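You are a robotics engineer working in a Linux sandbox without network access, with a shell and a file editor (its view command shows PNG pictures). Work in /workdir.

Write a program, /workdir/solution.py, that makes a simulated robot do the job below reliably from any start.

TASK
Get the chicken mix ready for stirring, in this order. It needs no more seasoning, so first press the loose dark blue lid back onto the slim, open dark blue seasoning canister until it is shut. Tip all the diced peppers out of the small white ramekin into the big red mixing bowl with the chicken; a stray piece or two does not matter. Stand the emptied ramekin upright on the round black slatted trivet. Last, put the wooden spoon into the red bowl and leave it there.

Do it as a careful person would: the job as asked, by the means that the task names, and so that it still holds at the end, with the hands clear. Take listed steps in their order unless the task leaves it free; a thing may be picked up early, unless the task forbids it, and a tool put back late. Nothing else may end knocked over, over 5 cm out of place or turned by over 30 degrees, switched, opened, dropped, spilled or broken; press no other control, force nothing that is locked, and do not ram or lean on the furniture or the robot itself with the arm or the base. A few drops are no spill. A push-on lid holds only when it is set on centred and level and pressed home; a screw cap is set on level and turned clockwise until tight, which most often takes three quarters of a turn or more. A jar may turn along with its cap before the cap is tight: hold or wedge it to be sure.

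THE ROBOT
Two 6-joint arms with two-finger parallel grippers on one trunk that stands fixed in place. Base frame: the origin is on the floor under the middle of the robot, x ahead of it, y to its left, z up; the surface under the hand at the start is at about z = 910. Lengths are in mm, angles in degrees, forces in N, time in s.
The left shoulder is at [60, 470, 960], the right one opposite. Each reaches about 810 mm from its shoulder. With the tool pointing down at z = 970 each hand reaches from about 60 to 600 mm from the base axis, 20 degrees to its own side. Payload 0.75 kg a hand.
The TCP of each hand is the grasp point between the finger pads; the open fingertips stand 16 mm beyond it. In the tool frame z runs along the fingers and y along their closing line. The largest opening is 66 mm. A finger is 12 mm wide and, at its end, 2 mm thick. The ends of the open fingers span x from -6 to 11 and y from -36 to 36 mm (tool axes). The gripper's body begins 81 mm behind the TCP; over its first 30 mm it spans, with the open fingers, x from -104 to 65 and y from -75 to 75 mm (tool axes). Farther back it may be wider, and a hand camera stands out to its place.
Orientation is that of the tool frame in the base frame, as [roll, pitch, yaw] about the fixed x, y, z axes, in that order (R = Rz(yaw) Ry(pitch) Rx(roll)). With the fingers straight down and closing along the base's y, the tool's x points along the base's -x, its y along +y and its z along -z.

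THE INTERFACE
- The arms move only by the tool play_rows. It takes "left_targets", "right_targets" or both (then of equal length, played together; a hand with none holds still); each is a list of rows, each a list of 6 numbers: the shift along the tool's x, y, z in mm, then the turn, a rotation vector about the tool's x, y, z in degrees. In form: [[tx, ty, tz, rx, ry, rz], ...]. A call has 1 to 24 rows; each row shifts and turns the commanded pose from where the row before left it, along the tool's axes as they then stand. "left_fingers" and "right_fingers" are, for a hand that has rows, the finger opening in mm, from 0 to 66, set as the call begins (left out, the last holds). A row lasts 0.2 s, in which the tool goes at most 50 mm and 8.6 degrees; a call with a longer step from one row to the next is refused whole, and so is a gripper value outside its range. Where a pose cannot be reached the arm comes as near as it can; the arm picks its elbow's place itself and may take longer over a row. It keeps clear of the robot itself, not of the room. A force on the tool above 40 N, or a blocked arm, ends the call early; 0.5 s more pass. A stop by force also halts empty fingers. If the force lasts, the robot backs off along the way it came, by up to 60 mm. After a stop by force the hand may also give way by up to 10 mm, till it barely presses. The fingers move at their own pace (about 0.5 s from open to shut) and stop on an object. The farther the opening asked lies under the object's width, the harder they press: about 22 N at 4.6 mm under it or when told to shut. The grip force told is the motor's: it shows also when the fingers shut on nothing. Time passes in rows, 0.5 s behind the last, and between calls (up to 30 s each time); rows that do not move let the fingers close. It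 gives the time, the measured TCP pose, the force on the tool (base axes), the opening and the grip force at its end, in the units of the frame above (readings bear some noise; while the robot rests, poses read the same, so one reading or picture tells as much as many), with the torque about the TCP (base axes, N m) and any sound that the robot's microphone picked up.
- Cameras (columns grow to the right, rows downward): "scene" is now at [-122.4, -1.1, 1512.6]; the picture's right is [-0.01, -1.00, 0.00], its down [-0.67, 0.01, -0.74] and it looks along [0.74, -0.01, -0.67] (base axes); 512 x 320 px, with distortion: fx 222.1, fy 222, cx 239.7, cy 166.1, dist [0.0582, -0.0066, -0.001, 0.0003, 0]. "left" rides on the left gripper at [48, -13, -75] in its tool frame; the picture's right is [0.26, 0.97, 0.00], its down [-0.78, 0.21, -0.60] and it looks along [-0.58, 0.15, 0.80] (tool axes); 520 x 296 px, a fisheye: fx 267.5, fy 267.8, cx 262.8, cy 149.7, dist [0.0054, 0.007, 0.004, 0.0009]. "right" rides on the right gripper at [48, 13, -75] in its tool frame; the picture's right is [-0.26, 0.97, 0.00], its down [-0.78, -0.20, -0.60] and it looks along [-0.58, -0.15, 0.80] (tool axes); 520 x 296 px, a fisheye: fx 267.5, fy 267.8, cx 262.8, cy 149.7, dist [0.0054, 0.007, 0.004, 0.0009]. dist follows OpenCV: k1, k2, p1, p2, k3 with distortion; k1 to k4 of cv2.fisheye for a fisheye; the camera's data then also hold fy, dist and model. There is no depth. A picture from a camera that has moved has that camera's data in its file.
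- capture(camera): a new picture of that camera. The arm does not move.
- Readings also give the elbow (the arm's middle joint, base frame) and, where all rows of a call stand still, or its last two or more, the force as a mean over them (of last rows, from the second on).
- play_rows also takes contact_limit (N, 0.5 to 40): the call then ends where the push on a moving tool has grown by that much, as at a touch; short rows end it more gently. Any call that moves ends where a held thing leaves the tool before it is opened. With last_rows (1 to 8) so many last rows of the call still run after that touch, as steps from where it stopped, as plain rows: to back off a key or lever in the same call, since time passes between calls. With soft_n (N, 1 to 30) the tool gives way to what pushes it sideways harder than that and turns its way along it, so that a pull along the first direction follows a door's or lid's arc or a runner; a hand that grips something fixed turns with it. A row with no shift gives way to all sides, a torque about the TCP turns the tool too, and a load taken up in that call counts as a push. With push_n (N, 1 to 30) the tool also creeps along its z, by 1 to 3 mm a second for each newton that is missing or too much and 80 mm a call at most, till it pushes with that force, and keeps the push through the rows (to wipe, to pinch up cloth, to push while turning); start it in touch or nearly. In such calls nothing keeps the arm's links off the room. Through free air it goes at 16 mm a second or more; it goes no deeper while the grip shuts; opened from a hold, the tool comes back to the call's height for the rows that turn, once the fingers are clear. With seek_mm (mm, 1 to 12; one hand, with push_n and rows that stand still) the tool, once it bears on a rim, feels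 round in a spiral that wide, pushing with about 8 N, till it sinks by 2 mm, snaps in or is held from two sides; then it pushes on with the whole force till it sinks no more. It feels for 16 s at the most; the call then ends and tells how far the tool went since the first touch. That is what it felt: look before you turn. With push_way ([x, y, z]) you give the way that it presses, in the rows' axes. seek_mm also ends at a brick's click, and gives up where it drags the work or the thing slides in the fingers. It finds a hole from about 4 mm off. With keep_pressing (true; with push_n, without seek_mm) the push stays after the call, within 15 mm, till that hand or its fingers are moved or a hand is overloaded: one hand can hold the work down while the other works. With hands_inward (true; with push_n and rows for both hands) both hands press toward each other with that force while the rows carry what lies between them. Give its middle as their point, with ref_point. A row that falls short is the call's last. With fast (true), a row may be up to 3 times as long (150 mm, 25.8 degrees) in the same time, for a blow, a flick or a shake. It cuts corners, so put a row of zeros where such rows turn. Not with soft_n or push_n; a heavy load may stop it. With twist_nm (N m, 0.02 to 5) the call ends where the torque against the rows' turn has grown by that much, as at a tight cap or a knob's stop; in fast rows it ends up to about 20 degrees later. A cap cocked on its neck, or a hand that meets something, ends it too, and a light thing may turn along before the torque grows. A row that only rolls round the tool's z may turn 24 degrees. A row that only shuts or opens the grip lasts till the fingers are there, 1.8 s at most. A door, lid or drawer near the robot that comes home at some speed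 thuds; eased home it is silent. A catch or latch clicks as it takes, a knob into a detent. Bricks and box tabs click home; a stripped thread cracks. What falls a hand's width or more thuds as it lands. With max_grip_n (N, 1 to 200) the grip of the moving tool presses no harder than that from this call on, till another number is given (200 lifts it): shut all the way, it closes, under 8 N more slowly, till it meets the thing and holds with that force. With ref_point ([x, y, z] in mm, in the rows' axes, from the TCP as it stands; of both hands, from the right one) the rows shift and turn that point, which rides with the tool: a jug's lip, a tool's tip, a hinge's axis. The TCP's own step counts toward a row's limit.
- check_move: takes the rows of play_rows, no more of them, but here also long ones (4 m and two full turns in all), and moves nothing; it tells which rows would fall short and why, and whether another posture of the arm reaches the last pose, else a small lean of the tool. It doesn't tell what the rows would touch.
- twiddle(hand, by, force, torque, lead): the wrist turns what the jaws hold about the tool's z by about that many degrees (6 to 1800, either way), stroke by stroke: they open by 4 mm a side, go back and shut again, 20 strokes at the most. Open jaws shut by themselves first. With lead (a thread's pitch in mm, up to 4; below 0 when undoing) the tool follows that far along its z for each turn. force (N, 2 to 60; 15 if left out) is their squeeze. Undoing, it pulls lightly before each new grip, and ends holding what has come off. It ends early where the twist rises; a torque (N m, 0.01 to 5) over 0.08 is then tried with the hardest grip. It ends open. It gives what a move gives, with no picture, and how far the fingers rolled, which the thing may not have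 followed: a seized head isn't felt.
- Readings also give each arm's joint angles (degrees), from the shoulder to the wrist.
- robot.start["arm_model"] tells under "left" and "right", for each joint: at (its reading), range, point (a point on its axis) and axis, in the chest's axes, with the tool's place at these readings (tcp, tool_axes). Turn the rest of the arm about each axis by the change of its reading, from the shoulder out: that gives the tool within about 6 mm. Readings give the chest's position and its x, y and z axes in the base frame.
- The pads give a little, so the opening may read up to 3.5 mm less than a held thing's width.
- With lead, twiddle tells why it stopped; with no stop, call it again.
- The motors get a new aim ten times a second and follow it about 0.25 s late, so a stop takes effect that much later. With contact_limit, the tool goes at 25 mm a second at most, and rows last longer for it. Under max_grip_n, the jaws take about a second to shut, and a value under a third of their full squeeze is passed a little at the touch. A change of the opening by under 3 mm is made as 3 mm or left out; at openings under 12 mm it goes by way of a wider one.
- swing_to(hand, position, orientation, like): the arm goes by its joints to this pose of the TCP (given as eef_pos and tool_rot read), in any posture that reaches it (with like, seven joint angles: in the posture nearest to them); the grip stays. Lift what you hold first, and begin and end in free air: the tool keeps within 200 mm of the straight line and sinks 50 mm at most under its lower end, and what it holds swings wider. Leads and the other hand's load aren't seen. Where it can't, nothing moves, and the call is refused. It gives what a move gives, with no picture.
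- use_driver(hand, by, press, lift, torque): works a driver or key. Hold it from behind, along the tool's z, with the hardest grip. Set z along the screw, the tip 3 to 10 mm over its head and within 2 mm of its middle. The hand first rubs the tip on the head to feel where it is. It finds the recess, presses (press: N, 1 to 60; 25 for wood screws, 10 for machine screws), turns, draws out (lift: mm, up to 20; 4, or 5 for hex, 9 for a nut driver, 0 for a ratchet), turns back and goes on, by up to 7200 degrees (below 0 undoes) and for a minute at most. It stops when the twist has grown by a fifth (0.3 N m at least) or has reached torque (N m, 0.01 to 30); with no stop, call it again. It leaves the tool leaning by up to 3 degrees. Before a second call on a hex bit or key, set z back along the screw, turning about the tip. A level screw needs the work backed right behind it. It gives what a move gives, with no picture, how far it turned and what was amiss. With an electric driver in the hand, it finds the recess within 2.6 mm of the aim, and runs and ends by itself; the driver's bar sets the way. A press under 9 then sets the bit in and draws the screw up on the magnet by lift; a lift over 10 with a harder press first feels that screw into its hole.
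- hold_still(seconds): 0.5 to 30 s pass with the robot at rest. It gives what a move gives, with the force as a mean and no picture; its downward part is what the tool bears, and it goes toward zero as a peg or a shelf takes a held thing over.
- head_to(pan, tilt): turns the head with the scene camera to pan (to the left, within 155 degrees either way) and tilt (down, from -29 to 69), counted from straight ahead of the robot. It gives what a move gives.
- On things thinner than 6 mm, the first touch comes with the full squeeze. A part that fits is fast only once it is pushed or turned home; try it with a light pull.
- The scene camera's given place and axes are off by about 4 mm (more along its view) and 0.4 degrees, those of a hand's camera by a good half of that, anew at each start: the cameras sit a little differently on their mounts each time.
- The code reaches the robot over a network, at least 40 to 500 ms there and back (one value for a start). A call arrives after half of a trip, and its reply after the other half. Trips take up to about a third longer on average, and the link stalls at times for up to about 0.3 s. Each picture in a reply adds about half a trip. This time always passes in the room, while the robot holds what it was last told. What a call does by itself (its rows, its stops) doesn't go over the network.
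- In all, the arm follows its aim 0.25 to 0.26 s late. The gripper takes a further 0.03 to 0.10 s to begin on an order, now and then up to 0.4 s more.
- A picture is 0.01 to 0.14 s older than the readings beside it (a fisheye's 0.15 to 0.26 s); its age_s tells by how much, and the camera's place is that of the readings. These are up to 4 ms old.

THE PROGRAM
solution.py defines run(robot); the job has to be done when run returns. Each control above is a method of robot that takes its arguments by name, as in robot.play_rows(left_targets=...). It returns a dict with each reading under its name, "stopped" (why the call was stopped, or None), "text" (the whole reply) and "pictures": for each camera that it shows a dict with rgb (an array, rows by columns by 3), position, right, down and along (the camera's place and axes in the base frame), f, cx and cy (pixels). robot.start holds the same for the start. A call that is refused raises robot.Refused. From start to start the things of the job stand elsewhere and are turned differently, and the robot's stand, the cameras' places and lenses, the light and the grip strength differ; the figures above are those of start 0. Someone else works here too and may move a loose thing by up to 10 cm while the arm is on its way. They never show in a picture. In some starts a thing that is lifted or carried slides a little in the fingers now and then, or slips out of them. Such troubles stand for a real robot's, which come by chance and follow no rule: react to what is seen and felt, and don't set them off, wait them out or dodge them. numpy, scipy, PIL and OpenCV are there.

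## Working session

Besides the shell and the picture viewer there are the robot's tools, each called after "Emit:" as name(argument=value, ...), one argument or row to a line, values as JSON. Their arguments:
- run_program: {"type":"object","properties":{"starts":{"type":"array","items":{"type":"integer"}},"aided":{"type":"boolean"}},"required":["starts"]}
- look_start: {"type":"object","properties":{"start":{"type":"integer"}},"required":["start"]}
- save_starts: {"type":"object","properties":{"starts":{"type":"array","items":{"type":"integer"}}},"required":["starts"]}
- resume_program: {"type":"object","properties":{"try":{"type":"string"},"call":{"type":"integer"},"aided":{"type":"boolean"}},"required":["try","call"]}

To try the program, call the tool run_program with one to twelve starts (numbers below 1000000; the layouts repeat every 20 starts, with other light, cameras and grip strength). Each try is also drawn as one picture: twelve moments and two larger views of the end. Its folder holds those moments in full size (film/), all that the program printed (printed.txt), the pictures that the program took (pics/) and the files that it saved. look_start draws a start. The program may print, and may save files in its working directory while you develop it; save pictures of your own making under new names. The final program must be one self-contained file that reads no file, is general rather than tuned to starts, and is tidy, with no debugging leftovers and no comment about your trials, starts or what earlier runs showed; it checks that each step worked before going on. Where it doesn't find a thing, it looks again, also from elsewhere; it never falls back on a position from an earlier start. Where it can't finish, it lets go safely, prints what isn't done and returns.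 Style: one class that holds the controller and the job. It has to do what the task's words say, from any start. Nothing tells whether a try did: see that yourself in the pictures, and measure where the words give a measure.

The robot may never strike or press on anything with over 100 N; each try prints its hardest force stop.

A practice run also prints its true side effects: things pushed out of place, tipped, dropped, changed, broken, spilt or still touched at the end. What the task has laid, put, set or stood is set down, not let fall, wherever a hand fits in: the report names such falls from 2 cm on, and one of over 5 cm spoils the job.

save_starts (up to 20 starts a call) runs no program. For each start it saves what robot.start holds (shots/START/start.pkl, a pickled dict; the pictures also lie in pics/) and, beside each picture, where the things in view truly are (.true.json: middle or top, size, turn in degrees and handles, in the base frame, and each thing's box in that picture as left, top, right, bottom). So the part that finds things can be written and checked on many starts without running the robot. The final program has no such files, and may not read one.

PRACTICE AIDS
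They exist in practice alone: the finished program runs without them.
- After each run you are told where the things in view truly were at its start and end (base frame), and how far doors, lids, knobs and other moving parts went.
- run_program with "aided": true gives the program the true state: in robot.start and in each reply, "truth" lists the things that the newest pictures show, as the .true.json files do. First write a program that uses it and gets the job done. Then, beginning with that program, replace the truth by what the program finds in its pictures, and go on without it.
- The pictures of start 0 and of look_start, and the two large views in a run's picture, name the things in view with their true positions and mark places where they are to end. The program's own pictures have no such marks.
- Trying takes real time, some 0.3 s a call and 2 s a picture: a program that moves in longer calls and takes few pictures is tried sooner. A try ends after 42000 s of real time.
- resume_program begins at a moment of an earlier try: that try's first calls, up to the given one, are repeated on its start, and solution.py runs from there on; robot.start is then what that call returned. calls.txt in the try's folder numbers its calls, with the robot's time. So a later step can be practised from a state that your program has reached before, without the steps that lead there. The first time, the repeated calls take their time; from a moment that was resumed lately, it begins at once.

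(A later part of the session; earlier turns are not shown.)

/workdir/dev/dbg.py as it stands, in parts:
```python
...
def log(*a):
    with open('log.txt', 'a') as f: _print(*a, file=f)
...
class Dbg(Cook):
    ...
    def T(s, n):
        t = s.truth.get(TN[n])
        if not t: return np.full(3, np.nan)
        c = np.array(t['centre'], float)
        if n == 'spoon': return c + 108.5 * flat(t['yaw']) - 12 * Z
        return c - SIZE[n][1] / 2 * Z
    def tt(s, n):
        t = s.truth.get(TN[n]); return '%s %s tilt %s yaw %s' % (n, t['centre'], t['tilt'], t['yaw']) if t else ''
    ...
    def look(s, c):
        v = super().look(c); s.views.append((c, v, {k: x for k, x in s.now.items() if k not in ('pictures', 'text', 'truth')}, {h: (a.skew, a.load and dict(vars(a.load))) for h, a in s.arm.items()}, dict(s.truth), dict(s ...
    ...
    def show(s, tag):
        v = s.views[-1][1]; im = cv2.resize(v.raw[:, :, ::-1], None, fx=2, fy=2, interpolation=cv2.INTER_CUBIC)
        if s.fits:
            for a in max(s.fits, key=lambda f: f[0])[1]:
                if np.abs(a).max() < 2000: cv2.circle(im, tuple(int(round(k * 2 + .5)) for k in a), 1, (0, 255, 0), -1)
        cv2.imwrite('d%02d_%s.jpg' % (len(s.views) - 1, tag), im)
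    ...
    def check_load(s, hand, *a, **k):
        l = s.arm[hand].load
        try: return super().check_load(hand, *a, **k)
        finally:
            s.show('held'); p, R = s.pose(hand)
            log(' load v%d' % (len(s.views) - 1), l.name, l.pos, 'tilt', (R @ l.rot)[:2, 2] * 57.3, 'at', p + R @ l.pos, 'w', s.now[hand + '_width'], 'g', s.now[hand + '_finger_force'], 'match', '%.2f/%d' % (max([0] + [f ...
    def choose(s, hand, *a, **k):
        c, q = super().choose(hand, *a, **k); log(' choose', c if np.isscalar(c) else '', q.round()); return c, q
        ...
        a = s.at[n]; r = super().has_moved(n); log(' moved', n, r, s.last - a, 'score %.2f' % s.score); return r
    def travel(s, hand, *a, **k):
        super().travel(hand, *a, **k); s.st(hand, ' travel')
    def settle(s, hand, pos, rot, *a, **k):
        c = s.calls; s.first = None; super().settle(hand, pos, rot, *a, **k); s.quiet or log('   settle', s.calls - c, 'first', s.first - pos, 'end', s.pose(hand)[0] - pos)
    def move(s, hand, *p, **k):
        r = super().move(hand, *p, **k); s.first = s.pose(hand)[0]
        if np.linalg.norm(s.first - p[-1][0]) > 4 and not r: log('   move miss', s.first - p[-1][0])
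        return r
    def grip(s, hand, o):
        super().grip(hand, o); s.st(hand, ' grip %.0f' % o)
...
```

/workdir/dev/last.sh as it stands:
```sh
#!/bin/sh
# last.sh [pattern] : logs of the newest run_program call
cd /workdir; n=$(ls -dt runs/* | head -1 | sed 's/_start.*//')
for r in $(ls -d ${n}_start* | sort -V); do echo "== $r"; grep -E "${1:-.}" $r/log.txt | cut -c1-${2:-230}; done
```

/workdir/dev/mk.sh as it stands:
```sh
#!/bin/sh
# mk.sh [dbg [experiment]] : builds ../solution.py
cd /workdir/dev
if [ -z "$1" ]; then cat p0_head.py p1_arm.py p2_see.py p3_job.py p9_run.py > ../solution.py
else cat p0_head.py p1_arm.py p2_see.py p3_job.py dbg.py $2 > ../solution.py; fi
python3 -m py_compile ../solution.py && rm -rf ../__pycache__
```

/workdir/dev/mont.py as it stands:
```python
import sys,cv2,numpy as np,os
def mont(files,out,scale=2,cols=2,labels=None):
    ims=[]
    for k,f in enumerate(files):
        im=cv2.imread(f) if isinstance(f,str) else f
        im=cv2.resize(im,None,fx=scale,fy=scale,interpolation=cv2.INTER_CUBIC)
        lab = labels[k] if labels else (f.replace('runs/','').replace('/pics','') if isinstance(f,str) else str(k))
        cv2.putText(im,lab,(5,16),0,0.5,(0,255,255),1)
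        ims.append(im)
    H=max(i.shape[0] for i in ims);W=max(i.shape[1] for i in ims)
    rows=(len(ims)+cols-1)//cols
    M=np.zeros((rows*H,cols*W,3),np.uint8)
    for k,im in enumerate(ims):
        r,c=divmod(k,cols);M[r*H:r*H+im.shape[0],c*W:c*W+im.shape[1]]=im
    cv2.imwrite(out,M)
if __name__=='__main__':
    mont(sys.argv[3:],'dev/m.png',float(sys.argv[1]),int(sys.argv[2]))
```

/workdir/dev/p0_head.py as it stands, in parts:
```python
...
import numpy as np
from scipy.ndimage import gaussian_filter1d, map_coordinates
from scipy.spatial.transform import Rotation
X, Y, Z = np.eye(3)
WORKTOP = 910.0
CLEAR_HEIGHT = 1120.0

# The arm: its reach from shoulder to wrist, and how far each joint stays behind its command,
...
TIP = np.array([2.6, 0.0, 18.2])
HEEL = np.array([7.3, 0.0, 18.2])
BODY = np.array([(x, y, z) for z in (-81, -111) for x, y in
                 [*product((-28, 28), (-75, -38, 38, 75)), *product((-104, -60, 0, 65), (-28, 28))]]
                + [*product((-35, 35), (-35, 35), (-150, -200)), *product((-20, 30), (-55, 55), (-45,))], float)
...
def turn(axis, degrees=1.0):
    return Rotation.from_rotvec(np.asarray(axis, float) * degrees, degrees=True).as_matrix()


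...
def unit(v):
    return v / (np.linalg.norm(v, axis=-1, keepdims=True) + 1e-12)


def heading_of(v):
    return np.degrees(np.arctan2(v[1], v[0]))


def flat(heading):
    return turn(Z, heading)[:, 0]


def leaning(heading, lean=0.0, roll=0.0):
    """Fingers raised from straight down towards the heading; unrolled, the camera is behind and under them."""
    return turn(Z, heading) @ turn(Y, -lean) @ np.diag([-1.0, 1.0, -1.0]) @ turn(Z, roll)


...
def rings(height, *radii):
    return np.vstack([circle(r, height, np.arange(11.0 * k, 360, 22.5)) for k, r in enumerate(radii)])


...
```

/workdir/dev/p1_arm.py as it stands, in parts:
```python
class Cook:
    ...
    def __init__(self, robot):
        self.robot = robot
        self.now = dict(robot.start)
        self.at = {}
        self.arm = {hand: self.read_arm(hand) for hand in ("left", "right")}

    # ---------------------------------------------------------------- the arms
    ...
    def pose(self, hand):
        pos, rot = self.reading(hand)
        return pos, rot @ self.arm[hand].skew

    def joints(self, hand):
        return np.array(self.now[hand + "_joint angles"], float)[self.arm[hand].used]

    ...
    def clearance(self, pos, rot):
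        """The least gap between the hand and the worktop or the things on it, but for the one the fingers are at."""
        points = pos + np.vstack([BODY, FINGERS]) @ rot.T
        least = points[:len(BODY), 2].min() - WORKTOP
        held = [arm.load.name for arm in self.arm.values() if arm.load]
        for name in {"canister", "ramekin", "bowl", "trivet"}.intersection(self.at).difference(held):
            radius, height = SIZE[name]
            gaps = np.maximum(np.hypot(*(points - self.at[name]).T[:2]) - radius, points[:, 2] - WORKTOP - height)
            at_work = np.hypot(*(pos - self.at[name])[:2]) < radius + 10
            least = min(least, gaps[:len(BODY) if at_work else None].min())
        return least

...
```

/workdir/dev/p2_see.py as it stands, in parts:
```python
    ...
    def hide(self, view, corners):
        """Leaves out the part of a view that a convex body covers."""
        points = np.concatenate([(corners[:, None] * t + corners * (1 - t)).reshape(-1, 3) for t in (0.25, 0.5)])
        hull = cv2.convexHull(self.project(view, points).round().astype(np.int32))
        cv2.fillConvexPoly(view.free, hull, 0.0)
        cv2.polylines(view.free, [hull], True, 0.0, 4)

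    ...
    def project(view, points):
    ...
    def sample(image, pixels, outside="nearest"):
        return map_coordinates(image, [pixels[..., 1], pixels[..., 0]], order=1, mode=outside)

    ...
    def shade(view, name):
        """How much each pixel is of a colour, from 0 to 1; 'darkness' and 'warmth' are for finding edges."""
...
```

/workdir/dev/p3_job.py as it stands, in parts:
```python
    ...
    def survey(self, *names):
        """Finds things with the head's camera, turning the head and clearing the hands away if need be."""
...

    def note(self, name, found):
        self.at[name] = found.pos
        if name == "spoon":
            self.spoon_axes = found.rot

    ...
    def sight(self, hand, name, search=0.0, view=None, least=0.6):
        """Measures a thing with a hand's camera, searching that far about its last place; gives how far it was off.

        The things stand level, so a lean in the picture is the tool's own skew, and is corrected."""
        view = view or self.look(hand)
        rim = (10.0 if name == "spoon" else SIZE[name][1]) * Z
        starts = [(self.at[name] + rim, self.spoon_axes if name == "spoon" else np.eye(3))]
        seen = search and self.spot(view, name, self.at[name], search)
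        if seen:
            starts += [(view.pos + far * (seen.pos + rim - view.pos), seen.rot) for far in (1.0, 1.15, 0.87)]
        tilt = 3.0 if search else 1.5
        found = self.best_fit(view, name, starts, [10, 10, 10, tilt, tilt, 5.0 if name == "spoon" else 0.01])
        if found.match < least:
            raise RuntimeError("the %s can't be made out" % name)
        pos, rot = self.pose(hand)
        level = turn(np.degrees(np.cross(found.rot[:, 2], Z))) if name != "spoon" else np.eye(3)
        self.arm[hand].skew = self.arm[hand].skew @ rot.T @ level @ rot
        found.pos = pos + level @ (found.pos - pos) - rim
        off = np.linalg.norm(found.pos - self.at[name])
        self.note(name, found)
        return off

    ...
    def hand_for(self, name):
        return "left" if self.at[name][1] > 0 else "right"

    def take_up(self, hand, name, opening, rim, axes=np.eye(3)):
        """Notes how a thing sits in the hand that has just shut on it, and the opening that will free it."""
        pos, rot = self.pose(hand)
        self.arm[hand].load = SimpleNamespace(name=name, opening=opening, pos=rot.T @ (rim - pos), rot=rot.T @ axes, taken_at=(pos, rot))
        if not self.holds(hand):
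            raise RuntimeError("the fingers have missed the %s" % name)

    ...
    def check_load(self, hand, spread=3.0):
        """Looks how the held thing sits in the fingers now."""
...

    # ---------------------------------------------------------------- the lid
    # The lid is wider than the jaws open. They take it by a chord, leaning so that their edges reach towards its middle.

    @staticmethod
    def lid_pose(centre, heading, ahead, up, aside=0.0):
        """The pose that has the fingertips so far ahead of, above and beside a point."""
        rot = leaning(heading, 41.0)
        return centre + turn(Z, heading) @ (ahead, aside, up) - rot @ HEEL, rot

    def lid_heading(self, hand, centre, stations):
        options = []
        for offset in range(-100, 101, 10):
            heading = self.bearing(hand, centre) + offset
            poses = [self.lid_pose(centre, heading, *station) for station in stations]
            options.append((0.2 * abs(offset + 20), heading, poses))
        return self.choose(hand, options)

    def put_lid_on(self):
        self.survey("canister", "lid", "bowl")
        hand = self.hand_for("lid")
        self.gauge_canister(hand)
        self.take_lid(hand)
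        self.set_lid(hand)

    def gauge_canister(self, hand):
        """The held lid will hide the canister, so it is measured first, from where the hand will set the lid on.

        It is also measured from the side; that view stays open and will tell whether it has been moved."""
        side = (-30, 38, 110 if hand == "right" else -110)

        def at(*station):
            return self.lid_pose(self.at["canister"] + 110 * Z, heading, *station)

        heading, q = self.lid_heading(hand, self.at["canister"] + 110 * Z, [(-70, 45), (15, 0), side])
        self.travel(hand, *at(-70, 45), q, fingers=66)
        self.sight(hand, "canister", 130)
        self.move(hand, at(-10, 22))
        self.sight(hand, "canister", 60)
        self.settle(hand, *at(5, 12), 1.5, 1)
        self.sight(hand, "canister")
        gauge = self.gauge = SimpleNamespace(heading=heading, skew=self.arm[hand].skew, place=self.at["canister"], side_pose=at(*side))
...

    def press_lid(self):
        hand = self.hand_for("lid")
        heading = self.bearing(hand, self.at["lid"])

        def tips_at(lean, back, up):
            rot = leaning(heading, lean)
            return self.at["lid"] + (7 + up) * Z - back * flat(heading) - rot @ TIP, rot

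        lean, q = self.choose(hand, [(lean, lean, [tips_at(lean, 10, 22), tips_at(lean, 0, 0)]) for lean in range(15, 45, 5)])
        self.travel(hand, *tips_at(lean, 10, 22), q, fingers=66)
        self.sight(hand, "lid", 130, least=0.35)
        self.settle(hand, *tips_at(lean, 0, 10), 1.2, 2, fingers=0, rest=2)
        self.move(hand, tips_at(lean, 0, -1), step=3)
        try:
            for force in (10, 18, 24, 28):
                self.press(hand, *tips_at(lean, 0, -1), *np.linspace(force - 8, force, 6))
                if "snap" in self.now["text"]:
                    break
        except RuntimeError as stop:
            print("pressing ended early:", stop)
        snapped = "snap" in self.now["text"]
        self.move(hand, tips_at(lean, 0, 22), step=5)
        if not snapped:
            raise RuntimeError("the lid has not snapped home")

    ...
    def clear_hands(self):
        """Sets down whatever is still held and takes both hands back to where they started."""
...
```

```bash
cd /workdir/dev; cp p3_job.py old/p3_chord.py; cp p0_head.py old/p0_chord.py; python3 - <<'E'
import re
s=open('p3_job.py').read()
a=s.index("    # ---------------------------------------------------------------- the lid")
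b=s.index("    def press_lid(self):")
new='''    # ---------------------------------------------------------------- the lid
    # The lid is wider than the jaws open, so it is slid part way over the worktop's edge and taken by its faces.

    @staticmethod
    def raking(centre, heading, lean, ahead, up):
        """The pose that has the fingertips so far beyond and above a point, to pull it against the heading."""
        rot = leaning(heading, lean)
        return centre + ahead * flat(heading) + up * Z - rot @ HEEL, rot

    @staticmethod
    def edgewise(hand, tips, heading, pitch):
        """The pose with the fingers nearly level, one above the other, and the camera on the upper side."""
        rot = leaning(heading, 90.0 - pitch, 90.0 if hand == "right" else -90.0)
        return tips - rot @ TIP, rot

    def put_lid_on(self):
        self.clear_hands()
        self.survey("canister", "lid", "bowl")
        hand = self.hand_for("canister")
        self.slide_lid(hand)
        self.take_lid(hand)
        self.set_lid(hand)

    def slide_lid(self, hand):
        edge, lid, options = self.find_edge(self.look("scene"), self.at["lid"]), self.at["lid"], []
        for inward, offset, lean in product(range(230, 331, 25), range(-24, 25, 12), (0, 12, 24)):
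            goal = np.array([edge + 12, self.arm[hand].shoulder[1] * (1 - inward / abs(self.arm[hand].shoulder[1])), lid[2]])
            heading = heading_of(lid - goal + 20 * X) + offset
            path = [self.raking(centre, heading, lean, 30, 0) for centre in np.linspace(lid, goal, 8)]
            options.append((0.1 * inward + 0.2 * abs(offset) + 0.1 * lean, (goal, heading, lean), [self.raking(lid, heading, lean, -10, 60), *path]))
        (goal, heading, lean), q = self.choose(hand, options)

        def at(centre, ahead, up):
            return self.raking(centre, heading, lean, ahead, up)

        self.travel(hand, *at(lid, -10, 60), q, fingers=44)
        if self.sight(hand, "lid", 130) > 40:
            raise RuntimeError("the lid has been moved")
        for short in (20, 0):
            lid = self.at["lid"]
            goal = np.array([edge + 12 + short, goal[1], lid[2]])
            self.move(hand, at(lid, 38, 25), at(lid, 38, 10))
            self.move(hand, at(lid, 38, 0), step=4)
            self.move(hand, at(lid, 27, -1), at(goal, 27, -1), step=12 if short else 4)
            self.move(hand, at(goal, 33, 3), at(goal, 33, 25), at(goal, -20, 50), step=20)
            self.at["lid"] = goal
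            view = self.look(hand)
            self.sight(hand, "lid", 60, view)
            edge = self.find_edge(view, self.at["lid"])

    def take_lid(self, hand):
        def at(back, up):
            return self.edgewise(hand, self.at["lid"] - back * X + (3.5 + up) * Z, 0.0, 10.0)

        _, q = self.choose(hand, [(0, None, [at(70, 50), at(20, 0)])])
        self.travel(hand, *at(70, 50), q, fingers=24)
        self.sight(hand, "lid", 60)
        self.settle(hand, *at(52, 22), 1.5, 1)
        view = self.look(hand)
        self.sight(hand, "lid", 0, view)
        inside = self.at["lid"][0] - self.find_edge(view, self.at["lid"])
        self.settle(hand, *at(44, 0), 1.2, 2)
        self.settle(hand, *at(max(inside + 6, 21), 0), 1.0, 2, step=6)
        self.grip(hand, 0)
        self.take_up(hand, "lid", 14, self.at["lid"] + 7 * Z)

    def set_lid(self, hand):
        arm = self.arm[hand]
        pos, rot = self.pose(hand)
        self.move(hand, (pos + 25 * Z, rot), (pos + 45 * X + 130 * Z, rot), step=20)
        self.check_load(hand)

'''
s=s[:a]+new+s[b:]
s=s.replace('''        found.pos = pos + level @ (found.pos - pos) - rim
''','''        found.pos = pos + level @ (found.pos - pos) - rim
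        view.pos, view.rot = pos + level @ (view.pos - pos), level @ view.rot
''')
s=s.replace('''    def note(self, name, found):''','''    def find_edge(self, view, lid):
        """The x of the worktop's front edge near the lid: the last place where the picture gets steeply brighter."""
        self.hide(view, lid + np.vstack([rings(0, 38), rings(7, 38)]))
        steps, sides = np.arange(165.0 - lid[0], 25.0), np.arange(-100, 101, 5.0)
        rises = []
        for slant in np.arange(-0.12, 0.13, 0.02):
            pixels = self.project(view, lid + steps[:, None, None] * X + sides[:, None] * (Y + slant * X))
            rise = gaussian_filter1d(np.log(0.02 - self.sample(self.shade(view, "darkness"), pixels)), 1.5, axis=0, order=1)
            seen = minimum_filter1d(self.sample(view.free, pixels, "constant"), 7, axis=0) > 0.9
            rises.append((np.clip(rise, -0.06, 0.06) * seen).sum(1) / np.maximum(seen.sum(1), 8))
        rise = np.max(rises, 0)
        steep = np.flatnonzero(rise > max(0.6 * rise.max(), 0.015))
        if not len(steep):
            raise RuntimeError("can't see the worktop's edge")
        steep = steep[steep > steep[-1] - 8]
        self.edge = lid[0] + np.average(steps[steep], weights=rise[steep])
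        return self.edge

    def note(self, name, found):''')
open('p3_job.py','w').write(s)
s=open('p0_head.py').read()
s=s.replace("import gaussian_filter1d, map_coordinates","import gaussian_filter1d, map_coordinates, minimum_filter1d")
s=s.replace("WORKTOP = 910.0\n","WORKTOP = 910.0\nSTAND = 835.0  # the top of the robot's own stand, in front of the worktop\n")
open('p0_head.py','w').write(s)
s=open('p1_arm.py').read()
s=s.replace("        least = points[:len(BODY), 2].min() - WORKTOP\n","        least = (points[:, 2] - np.where(points[:, 0] > self.edge - 20, WORKTOP, STAND))[:len(BODY)].min()\n")
open('p1_arm.py','w').write(s)
s=open('p0_head.py').read()
s=s.replace("        self.at = {}\n","        self.at = {}\n        self.edge = 0.0\n")
open('p0_head.py','w').write(s)
s=open('dbg.py').read()
s=s.replace("    def travel(s,","    def find_edge(s, view, lid):\n        e = super().find_edge(view, lid); log(' edge %.1f inside %.1f true inside %.1f' % (e, lid[0] - e, s.T('lid')[0] - (s.T('bowl')[0] - 180))); return e\n    def travel(s,")
open('dbg.py','w').write(s)
E
cat > e5.py <<'E'
class E(Dbg):
    quiet = False
    def run(s):
        s.put_lid_on(); h = 'right'
        for k in range(2):
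            pos, rot = s.pose(h); s.move(h, (pos + 40 * X - 25 * Y + 10 * Z, rot)); s.check_load(h)
EXP = E
E
./mk.sh dbg e5.py
```

```text
(no output)
```

Emit:
run_program(
  starts=[0],
  aided=true,
)

```text
start 0: the program ran to its end; ended at 46 s after 31 calls; force stops 0; side effects: seasoning can/cap is still touched; picture: runs/032_start0/film.png
truly, at the start (base frame, mm): seasoning canister middle [400.0, -280.0, 965.0], turned -90.0 degrees; ramekin middle [360.0, 190.0, 939.0], turned -90.0 degrees; mixing bowl middle [400.0, -50.0, 966.0], turned -90.0 degrees; trivet middle [340.0, 360.0, 919.0], turned -90.0 degrees; wooden spoon middle [537.0, -345.0, 922.0], turned -89.0 degrees; canister lid middle [340.0, -380.0, 914.0], turned -90.0 degrees; spoon rest middle [537.0, -335.0, 917.0], turned -89.0 degrees; top worktop unit drawer middle [458.0, 370.0, 780.0], slid to 0.0 (shut 0.0, open 475.0)
truly, at the end (base frame, mm): seasoning canister middle [400.0, -280.0, 965.0], turned -90.0 degrees; ramekin middle [360.0, 190.0, 939.0], turned -90.0 degrees; mixing bowl middle [400.0, -50.0, 966.0], turned -90.0 degrees; trivet middle [340.0, 360.0, 919.0], turned -90.0 degrees; wooden spoon middle [537.0, -345.0, 922.0], turned -89.0 degrees; canister lid middle [361.0, -293.0, 1059.0], turned -95.0 degrees; spoon rest middle [537.0, -335.0, 917.0], turned -89.0 degrees; top worktop unit drawer middle [458.0, 370.0, 780.0], slid to 0.0 (shut 0.0, open 475.0)
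truly, parts that move: top worktop unit drawer slides from 0 (shut) to 475 (open) mm: 0 at the start, 0 to 0 on the way, 0 at the end; right pan cupboard door turns from 0 (shut) to 108 (open) degrees: 0 at the start, 0 to 0 on the way, 0 at the end; left pan cupboard door turns from 0 (shut) to 108 (open) degrees: 0 at the start, 0 to 0 on the way, 0 at the end
```

```bash
cd /workdir; dev/last.sh . 260
```

```text
== runs/032_start0
survey c1 canister [ 400.9 -285.8] [ 0.9 -5.8] lid [ 333.6 -384.9] [-6.4 -4.9] bowl [390.6 -54.4] [-9.4 -4.4]
 edge 213.5 inside 120.1 true inside 120.0
 choose  [ 18. -12. 117.   0.  75.  90.]
 travel      c4 t=6 pos [ 333.6 -383.   989.4] lead [-0.5  1.7 -1.6] F [0.9 1.8 7. ] w 44.0 g 0.0 q [ 18 -12 117   0  75  90]
 sight v2 lid [ 339.7 -377.   909.6] err [-0.3  3.  -0.9] skew [ 0.7 -1.1  0. ] score 1.00 match 0.98/3
 sight v3 lid [ 243.7 -242.3  909.7] err [-4.3 -0.3 -0.8] skew [ 0.7 -3.8 -0. ] score 0.77 match 0.99/1
 edge 221.2 inside 22.4 true inside 28.0
 sight v4 lid [ 235.2 -235.8  909.9] err [-3.8  0.2 -0.6] skew [ 0.5 -3.3 -0. ] score 0.71 match 0.96/1
 edge 222.3 inside 12.9 true inside 19.0
 choose  [ 115.    6.  141.  -63.   95. -120.]
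 travel      c18 t=32 pos [ 143.9 -238.9  967.3] lead [ 3.4 -0.4 -1.4] F [-0.9  4.2  6.4] w 24.0 g 0.1 q [ 117    5  142  -65   94 -119]
 sight v5 lid [ 238.1 -248.5  902.4] err [ -0.9 -12.5  -8.1] skew [-0.6 -3.2  0.3] score 0.85 match 1.00/2
   settle 2 first [-2.  -0.5 -0.3] end [ 1.2  0.2 -0.7]
 sight v6 lid [ 238.  -247.4  903.6] err [ -1.  -11.4  -6.9] skew [-0.6 -3.2  0.4] score 0.00 match 0.99/1
 edge 215.2 inside 22.8 true inside 19.0
   settle 1 first [ 0.3 -0.1  0.6] end [ 0.3 -0.1  0.6]
   settle 1 first [-0.4  0.7 -0.5] end [-0.4  0.7 -0.5]
 grip 0      c25 t=39 pos [ 191.6 -249.5  910.5] lead [ 0.7 -0.9  3.3] F [-4.8  6.9 -2. ] w 6.7 g 21.7 q [ 107   15  149  -74   84 -106]
 load v7 lid [ 3.5  6.6 47. ] tilt [ 4.  -0.7] at [ 282.3 -247.3 1036.1] w 6.6 g 22.0 match 0.97/1 | true lid [284.0, -241.0, 1040.0] tilt 4 yaw -95.0 [ 400. -280.  910.]
 load v8 lid [ 3.4  6.7 46.7] tilt [ 4.1 -0.5] at [ 319.7 -272.1 1045.6] w 6.6 g 22.2 match 0.87/2 | true lid [323.0, -267.0, 1049.0] tilt 4 yaw -95.0 [ 400. -280.  910.]
 load v9 lid [ 3.6  6.7 46.5] tilt [ 4.4 -0.8] at [ 358.  -297.9 1056.5] w 6.6 g 22.1 match 0.90/1 | true lid [361.0, -293.0, 1060.0] tilt 4 yaw -95.0 [ 400. -280.  910.]
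END t=45 calls 31 lid [361.0, -293.0, 1060.0] tilt 4 yaw -95.0 canister [400.0, -280.0, 965.0] tilt 0 yaw -90.0 ramekin [360.0, 190.0, 939.0] tilt 0 yaw -90.0 bowl [400.0, -50.0, 966.0] tilt 0 yaw -90.0 trivet [340.0, 360.0, 919.0] tilt 0 yaw -90.0 spoon [537.
```

```bash
cd /workdir; python3 dev/mont.py 0.62 2 runs/032_start0/d0[3-9]*.jpg runs/032_start0/film/$(ls runs/032_start0/film | sed -n 10p); ls runs/032_start0/film
```

```text
00_0s.png
01_0s.png
02_1s.png
03_8s.png
04_13s.png
05_18s.png
06_18s.png
07_25s.png
08_32s.png
09_37s.png
10_43s.png
11_46s.png
```

View /workdir/dev/m.png

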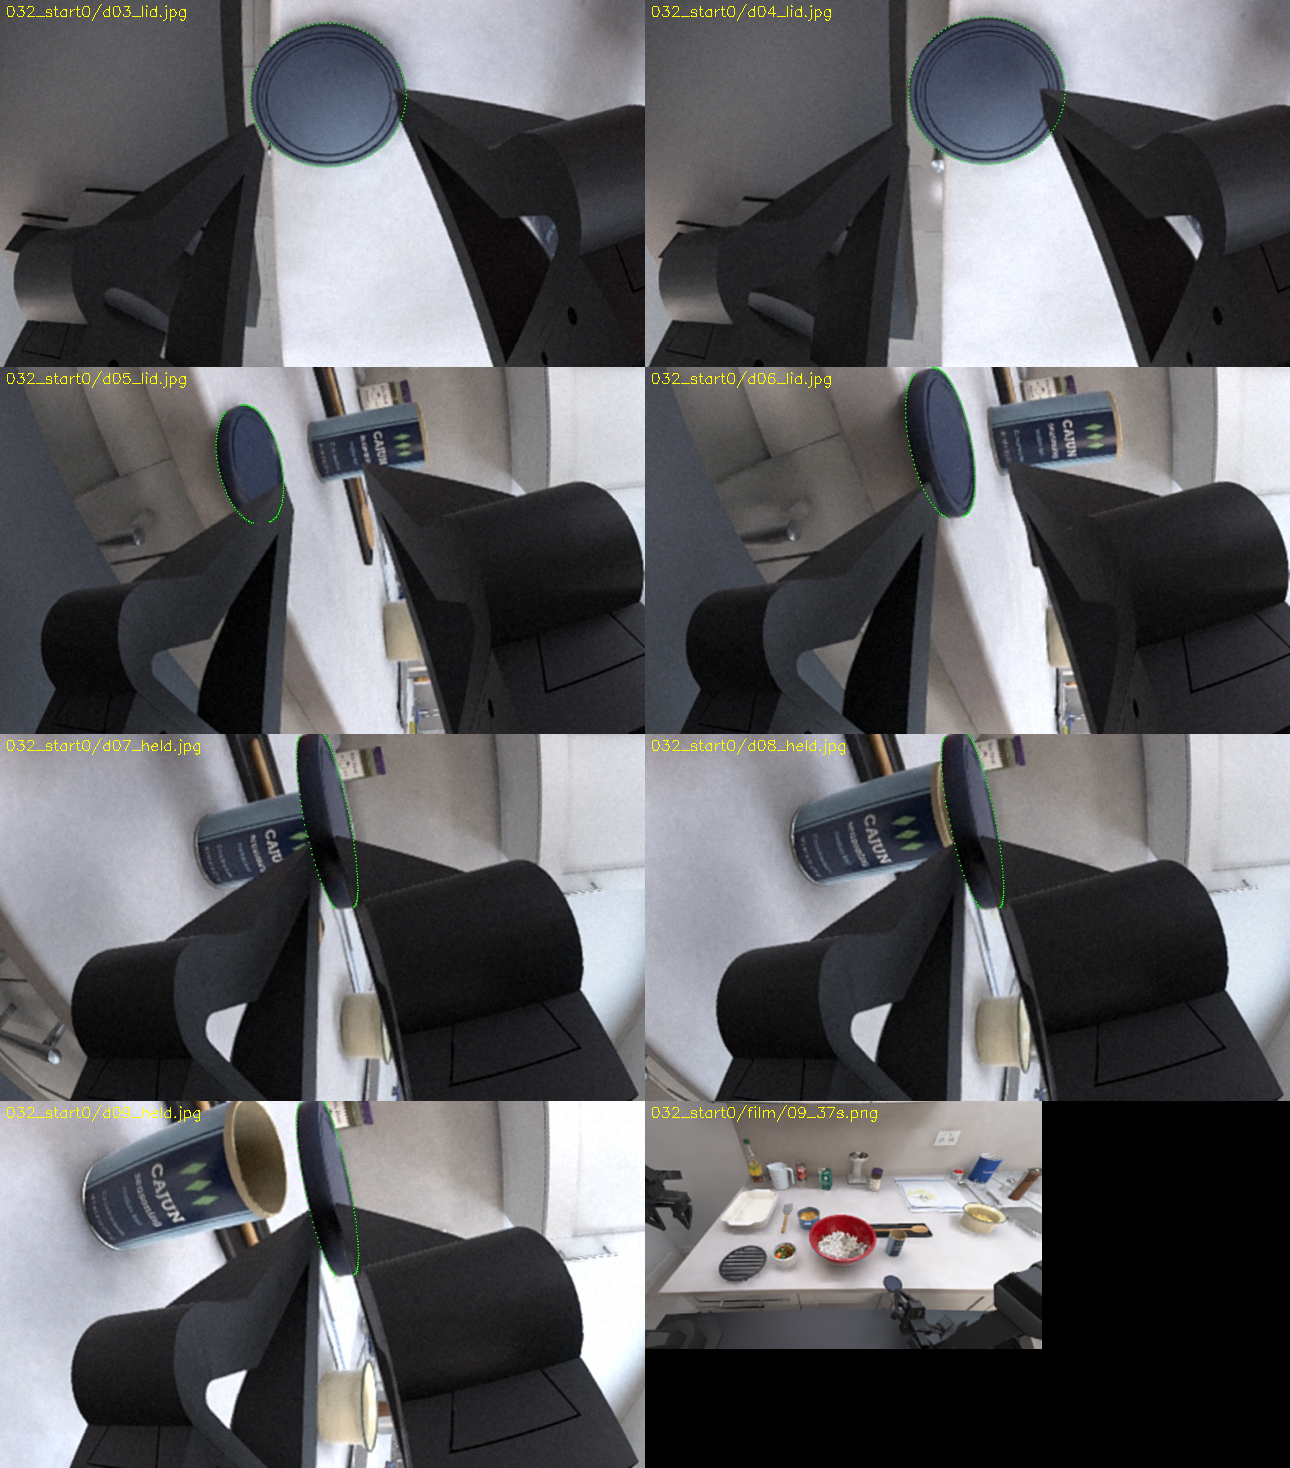

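```bash
cd /workdir/dev; python3 - <<'E'
s=open('p3_job.py').read()
a=s.index("        rises = []\n"); b=s.index("    def note(self")
s=s[:a]+'''        rises = []
        for slant in np.arange(-0.08, 0.09, 0.01):
            pixels = self.project(view, lid + steps[:, None, None] * X + sides[:, None] * (Y + slant * X))
            rise = gaussian_filter1d(np.log(0.02 - self.sample(self.shade(view, "darkness"), pixels)), 1.5, axis=0, order=1)
            seen = minimum_filter1d(self.sample(view.free, pixels, "constant"), 7, axis=0) > 0.9
            rises.append((np.tanh(rise / 0.1) * seen).sum(1) / np.maximum(seen.sum(1), 8) * (1 - 10 * slant ** 2))
        rise = np.max(rises, 0)
        steep = np.flatnonzero(rise > max(0.45 * rise.max(), 0.15))
        if not len(steep):
            raise RuntimeError("can't see the worktop's edge")
        steep = steep[steep > steep[-1] - 12]
        self.edge = lid[0] + steps[steep[rise[steep].argmax()]]
        return self.edge

'''+s[b:]
a=s.index("    def take_lid(self"); b=s.index("    def press_lid(self")
s=s[:a]+'''    def take_lid(self, hand):
        def at(back, up, aside=0.0):
            return self.edgewise(hand, self.at["lid"] + (-back, aside, 3.5 + up), 0.0, 10.0)

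        inside, side = self.at["lid"][0] - self.edge, np.sign(-self.arm[hand].shoulder[1])
        _, q = self.choose(hand, [(0, None, [at(70, 50), at(20, 0)])])
        self.travel(hand, *at(70, 50), q, fingers=24)
        if self.sight(hand, "lid", 60) > 30:
            raise RuntimeError("the lid has been moved")
        self.settle(hand, *at(52, 22, 6 * side), 1.5, 1)
        self.sight(hand, "lid")
        self.settle(hand, *at(44, 0, 4 * side), 1.2, 2)
        self.settle(hand, *at(max(inside + 4, 22), 0, 4 * side), 1.0, 2, step=6)
        self.grip(hand, 0)
        self.take_up(hand, "lid", 14, self.at["lid"] + 7 * Z)

    def set_lid(self, hand):
        """Hooks the lid's far side over the canister's rim, then draws the lower finger out from under its near side."""
        load, side = self.arm[hand].load, np.sign(-self.arm[hand].shoulder[1])

        def at(ahead, up, aside=0.0):
            rot = self.edgewise(hand, 0.0, heading, 20.0)[1]
            rot = turn(np.degrees(np.cross(rot @ load.rot[:, 2], unit(Z + 0.25 * flat(heading))))) @ rot
            return self.at["canister"] + turn(Z, heading) @ (ahead, aside * side, 110 + up) - rot @ load.pos, rot

        def sight_canister(*search):
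            view = self.check_load(hand)
            pos, rot = self.pose(hand)
            self.hide(view, pos + (load.pos + np.vstack([rings(0, 35), rings(-7, 35)]) @ load.rot.T) @ rot.T)
            return self.sight(hand, "canister", *search, view=view)

        pos, rot = self.pose(hand)
        self.move(hand, (pos + 25 * Z, rot), (pos + 45 * X + 140 * Z, rot), step=20)
        self.check_load(hand, 6.0)
        options = []
        for heading in range(-40, 41, 10):
            options.append((0.2 * abs(heading), heading, [at(-30, 55), at(0, 10), at(-30, 10)]))
        heading, _ = self.choose(hand, options, self.joints(hand))
        self.move(hand, at(-30, 55, 10))
        sight_canister(130)
        self.settle(hand, *at(-5, 40, 10), 1.5, 1)
        sight_canister(40)
        self.settle(hand, *at(8, 26), 1.0, 2)
        self.check_load(hand)
        self.settle(hand, *at(8, 11.5), 1.0, 2, step=4)
        self.check_load(hand)
        self.move(hand, at(1.5, 11.5), step=2)
        self.check_load(hand)
        self.arm[hand].load = None
        self.grip(hand, load.opening)
        self.look(hand); self.show('open')
        self.move(hand, at(-16, 11), step=3)
        self.move(hand, at(-40, 11), at(-40, 35, 8), step=15)
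        self.at["lid"] = self.at["canister"] + 106.5 * Z
        self.sight(hand, "lid", least=0)

'''+s[b:]
open('p3_job.py','w').write(s)
s=open('dbg.py').read()
s=s.replace("s.T('canister') if l.name == 'lid' else ''","s.tt('canister') if l.name == 'lid' else ''")
open('dbg.py','w').write(s)
E
cat > e5.py <<'E'
class E(Dbg):
    quiet = False
    def run(s):
        s.put_lid_on(); log(s.tt('lid'), s.tt('canister')); s.press_lid()
EXP = E
E
./mk.sh dbg e5.py
```

```text
(no output)
```

Emit:
run_program(
  starts=[0,1],
  aided=true,
)

```text
start 0: the program ran to its end; ended at 71 s after 50 calls; force stops 0; side effects: none; picture: runs/033_start0/film.png
truly, at the start (base frame, mm): seasoning canister middle [400.0, -280.0, 965.0], turned -90.0 degrees; ramekin middle [360.0, 190.0, 939.0], turned -90.0 degrees; mixing bowl middle [400.0, -50.0, 966.0], turned -90.0 degrees; trivet middle [340.0, 360.0, 919.0], turned -90.0 degrees; wooden spoon middle [537.0, -345.0, 922.0], turned -89.0 degrees; canister lid middle [340.0, -380.0, 914.0], turned -90.0 degrees; spoon rest middle [537.0, -335.0, 917.0], turned -89.0 degrees; top worktop unit drawer middle [458.0, 370.0, 780.0], slid to 0.0 (shut 0.0, open 475.0)
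truly, at the end (base frame, mm): seasoning canister middle [400.0, -278.0, 965.0], turned -91.0 degrees; ramekin middle [360.0, 190.0, 939.0], turned -90.0 degrees; mixing bowl middle [400.0, -50.0, 966.0], turned -90.0 degrees; trivet middle [340.0, 360.0, 919.0], turned -90.0 degrees; wooden spoon middle [537.0, -345.0, 922.0], turned -89.0 degrees; canister lid middle [332.0, -281.0, 914.0], turned -90.0 degrees; spoon rest middle [537.0, -335.0, 917.0], turned -89.0 degrees; top worktop unit drawer middle [458.0, 370.0, 780.0], slid to 0.0 (shut 0.0, open 475.0)
truly, parts that move: top worktop unit drawer slides from 0 (shut) to 475 (open) mm: 0 at the start, 0 to 0 on the way, 0 at the end; right pan cupboard door turns from 0 (shut) to 108 (open) degrees: 0 at the start, 0 to 0 on the way, 0 at the end; left pan cupboard door turns from 0 (shut) to 108 (open) degrees: 0 at the start, 0 to 0 on the way, 0 at the end

start 1: the program ran to its end; ended at 36 s after 19 calls; force stops 0; side effects: none; picture: runs/033_start1/film.png
truly, at the start (base frame, mm): seasoning canister middle [400.0, -280.0, 965.0], turned -90.0 degrees; ramekin middle [360.0, 190.0, 939.0], turned -90.0 degrees; mixing bowl middle [400.0, -50.0, 966.0], turned -90.0 degrees; trivet middle [340.0, 360.0, 919.0], turned -90.0 degrees; wooden spoon middle [537.0, -345.0, 922.0], turned -89.0 degrees; canister lid middle [340.0, -380.0, 914.0], turned -90.0 degrees; spoon rest middle [537.0, -335.0, 917.0], turned -89.0 degrees; top worktop unit drawer middle [458.0, 370.0, 780.0], slid to 0.0 (shut 0.0, open 475.0); chip bowl middle [580.0, -750.0, 953.0], turned -90.0 degrees
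truly, at the end (base frame, mm): seasoning canister middle [400.0, -280.0, 965.0], turned -90.0 degrees; ramekin middle [360.0, 190.0, 939.0], turned -90.0 degrees; mixing bowl middle [400.0, -50.0, 966.0], turned -90.0 degrees; trivet middle [340.0, 360.0, 919.0], turned -90.0 degrees; wooden spoon middle [537.0, -345.0, 922.0], turned -89.0 degrees; canister lid middle [244.0, -226.0, 914.0], turned -95.0 degrees; spoon rest middle [537.0, -335.0, 917.0], turned -89.0 degrees; top worktop unit drawer middle [458.0, 370.0, 780.0], slid to 0.0 (shut 0.0, open 475.0)
truly, parts that move: top worktop unit drawer slides from 0 (shut) to 475 (open) mm: 0 at the start, 0 to 0 on the way, 0 at the end; right pan cupboard door turns from 0 (shut) to 108 (open) degrees: 0 at the start, 0 to 0 on the way, 0 at the end
```

```bash
cd /workdir; dev/last.sh . 240 | grep -v "^survey\|choose"
```

```text
== runs/033_start0
 edge 213.0 inside 120.6 true inside 120.0
 travel      c4 t=6 pos [ 333.3 -382.7  989.1] lead [-0.2  1.4 -1.3] F [1.8 0.7 7.2] w 44.0 g 0.0 q [ 18 -12 117   0  75  90]
 sight v2 lid [ 339.5 -376.4  909.7] err [-0.5  3.6 -0.8] skew [ 0.6 -0.8 -0. ] score 1.00 match 1.00/3
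 sight v3 lid [ 243.  -241.4  909.6] err [-4.   0.6 -0.9] skew [ 0.7 -3.3 -0. ] score 0.75 match 1.00/1
 edge 217.0 inside 26.0 true inside 27.0
 sight v4 lid [ 233.1 -234.1  910. ] err [-3.9  0.9 -0.5] skew [ 0.2 -3.3 -0. ] score 0.71 match 0.95/2
 edge 220.0 inside 13.1 true inside 17.0
 travel      c18 t=32 pos [ 141.8 -236.8  967.8] lead [ 3.2 -0.7 -1.9] F [-0.9  4.5  5.5] w 24.0 g 0.1 q [ 117    5  142  -64   94 -119]
 sight v5 lid [ 235.4 -247.   902.6] err [ -1.6 -12.   -7.9] skew [-0.6 -3.3  0.4] score 0.84 match 1.00/2
   settle 2 first [-2.4 -0.4 -0.3] end [ 1.4 -0.1 -1.6]
 sight v6 lid [ 235.3 -246.   903.7] err [ -1.7 -11.   -6.8] skew [-0.5 -3.3  0.4] score 0.00 match 1.00/1
   settle 1 first [ 0.1 -0.4  0.6] end [ 0.1 -0.4  0.6]
   settle 3 first [ 0.3  0.2 -1.7] end [-0.1 -1.   1.1]
 grip 0      c27 t=42 pos [ 194.7 -245.   913.1] lead [-0.8  2.8 -1.7] F [ 3.4 -5.   6.1] w 7.2 g 22.2 q [ 106   15  148  -75   84 -106]
   move miss [-0.1 -3.2 -3.9]
 load v7 lid [ 2.3  2.2 39.7] tilt [11.9  0.6] at [ 279.1 -246.  1044.5] w 5.4 g 21.8 match 0.81/2 | true lid [281.0, -241.0, 1048.0] tilt 12 yaw -94.0 canister [400.0, -280.0, 965.0] tilt 0 yaw -90.0
 load v8 lid [ 2.5  1.9 39.7] tilt [14.5 -0.5] at [ 369.4 -276.5 1071.7] w 5.4 g 22.1 match 0.74/2 | true lid [372.0, -273.0, 1075.0] tilt 14 yaw -94.0 canister [400.0, -280.0, 965.0] tilt 0 yaw -90.0
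 sight v8 canister [ 396.  -285.6  905.2] err [-4.  -5.6 -4.8] skew [-1.9 -3.5 -0.6] score 0.86 match 0.97/2
   settle 1 first [ 0.6 -0.2  0.9] end [ 0.6 -0.2  0.9]
 load v9 lid [ 3.3  1.8 39.5] tilt [13.8 -0.5] at [ 391.4 -275.  1056.1] w 5.6 g 21.6 match 0.82/2 | true lid [393.0, -271.0, 1057.0] tilt 15 yaw -93.0 canister [400.0, -280.0, 965.0] tilt 0 yaw -90.0
 sight v9 canister [ 393.7 -284.5  909.1] err [-6.3 -4.5 -0.9] skew [-3.  -3.4 -0.2] score 0.82 match 0.70/8
   settle 3 first [0.8 0.2 1.6] end [-0.4  0.4 -1.3]
 load v10 lid [ 3.3  1.9 38.3] tilt [14.2 -0.1] at [ 400.1 -284.2 1043.9] w 5.6 g 21.9 match 0.87/2 | true lid [403.0, -280.0, 1044.0] tilt 17 yaw -94.0 canister [400.0, -280.0, 965.0] tilt 0 yaw -90.0
   settle 1 first [ 0.7 -0.   0.2] end [ 0.7 -0.   0.2]
 load v11 lid [ 3.   1.9 37.9] tilt [13.9 -0.2] at [ 401.9 -285.  1030.9] w 5.6 g 22.3 match 0.64/2 | true lid [405.0, -280.0, 1031.0] tilt 16 yaw -94.0 canister [400.0, -280.0, 965.0] tilt 0 yaw -90.0
 load v12 lid [ 3.2  1.9 37.8] tilt [14.  -0.1] at [ 395.3 -284.9 1030.8] w 5.6 g 21.6 match 0.62/2 | true lid [398.0, -280.0, 1031.0] tilt 16 yaw -94.0 canister [398.0, -280.0, 966.0] tilt 2 yaw -90.0
 grip 14     c42 t=60 pos [ 357.7 -287.9 1036.3] lead [-1.4 -1.2  7.5] F [-2.3 -2.  -0.8] w 13.6 g 0.1 q [  59  -19  145  -99   54 -144]
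 sight v14 lid [ 397.3 -289.3 1017.8] err [ 44.3 -13.3 -18.7] skew [-3.9 -3.5 -0.8] score 0.00 match 0.45/2
lid [353.0, -276.0, 1040.0] tilt 34 yaw -99.0 canister [400.0, -278.0, 965.0] tilt 0 yaw -91.0
   TEXT 48 ['heard: thud']
 travel      c49 t=71 pos [ 387.  -294.2 1064.1] lead [-1.7 -3.7 12.4] F [14.1 10.   6.6] w 65.9 g 0.0 q [31 -5 96 -5 78  4]
 sight v15 lid [ 397.3 -289.3 1017.8] err [ 65.3  -8.3 107.3] skew [-3.9 -3.5 -0.8] score 0.00 match 0.12/2
Traceback (most recent call last):
  File "solution.py", line 1093, in run
    try: j.run()
         ~~~~~^^
  File "solution.py", line 1100, in run
    s.put_lid_on(); log(s.tt('lid'), s.tt('canister')); s.press_lid()
                                                        ~~~~~~~~~~~^^
  File "solution.py", line 790, in press_lid
    self.sight(hand, "lid", 130, least=0.35)
    ~~~~~~~~~~^^^^^^^^^^^^^^^^^^^^^^^^^^^^^^
  File "solution.py", line 1057, in sight
    off = super().sight(hand, name, search, view, *a, **k); return off
  File "solution.py", line 611, in sight
    raise RuntimeError("the %s can't be made out" % name)
RuntimeError: the lid can't be made out
END t=71 calls 50 lid [332.0, -281.0, 914.0] tilt 0 yaw -90.0 canister [400.0, -278.0, 965.0] tilt 0 yaw -91.0 ramekin [360.0, 190.0, 939.0] tilt 0 yaw -90.0 bowl [400.0, -50.0, 966.0] tilt 0 yaw -90.0 trivet [340.0, 360.0, 919.0] tilt 0 ya
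== runs/033_start1
 edge 225.0 inside 121.4 true inside 120.0
 travel      c4 t=6 pos [ 346.6 -376.1  990. ] lead [-0.6  0.9 -2.2] F [0.7 0.  6.3] w 44.1 g 0.0 q [ 18  -9 114   0  76  89]
 sight v2 lid [ 337.1 -374.5  910. ] err [-2.9  5.5 -0.5] skew [ 0.8 -3.9  0. ] score 1.00 match 0.99/2
 sight v3 lid [ 257.  -241.7  910.3] err [-7.   0.3 -0.2] skew [-0.9 -5.6 -0.1] score 1.00 match 1.00/1
 edge 206.0 inside 51.0 true inside 44.0
 sight v4 lid [ 237.8 -225.   911.3] err [-6.2  1.   0.8] skew [-2.  -5.8 -0.1] score 0.94 match 0.98/3
 edge 214.0 inside 23.8 true inside 24.0
 travel      c18 t=36 pos [ 149.6 -226.9  970. ] lead [-0.1 -1.4 -2.8] F [-0.6  2.4  6.3] w 23.9 g 0.1 q [ 115    3  142  -67   91 -122]
 sight v5 lid [ 243.8 -261.7  898.2] err [ -0.2 -35.7 -12.3] skew [-2.2 -5.1  3.1] score 0.84 match 1.00/3
Traceback (most recent call last):
  File "solution.py", line 1093, in run
    try: j.run()
         ~~~~~^^
  File "solution.py", line 1100, in run
    s.put_lid_on(); log(s.tt('lid'), s.tt('canister')); s.press_lid()
    ~~~~~~~~~~~~^^
  File "solution.py", line 694, in put_lid_on
    self.take_lid(hand)
    ~~~~~~~~~~~~~^^^^^^
  File "solution.py", line 732, in take_lid
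    raise RuntimeError("the lid has been moved")
RuntimeError: the lid has been moved
END t=36 calls 19 lid [244.0, -226.0, 914.0] tilt 0 yaw -95.0 canister [400.0, -280.0, 965.0] tilt 0 yaw -90.0 ramekin [360.0, 190.0, 939.0] tilt 0 yaw -90.0 bowl [400.0, -50.0, 966.0] tilt 0 yaw -90.0 trivet [340.0, 360.0, 919.0] tilt 0 ya
```

```bash
cd /workdir; python3 dev/mont.py 0.62 2 runs/033_start0/d09*.jpg runs/033_start0/d1[0-4]*.jpg
```

```text
(no output)
```

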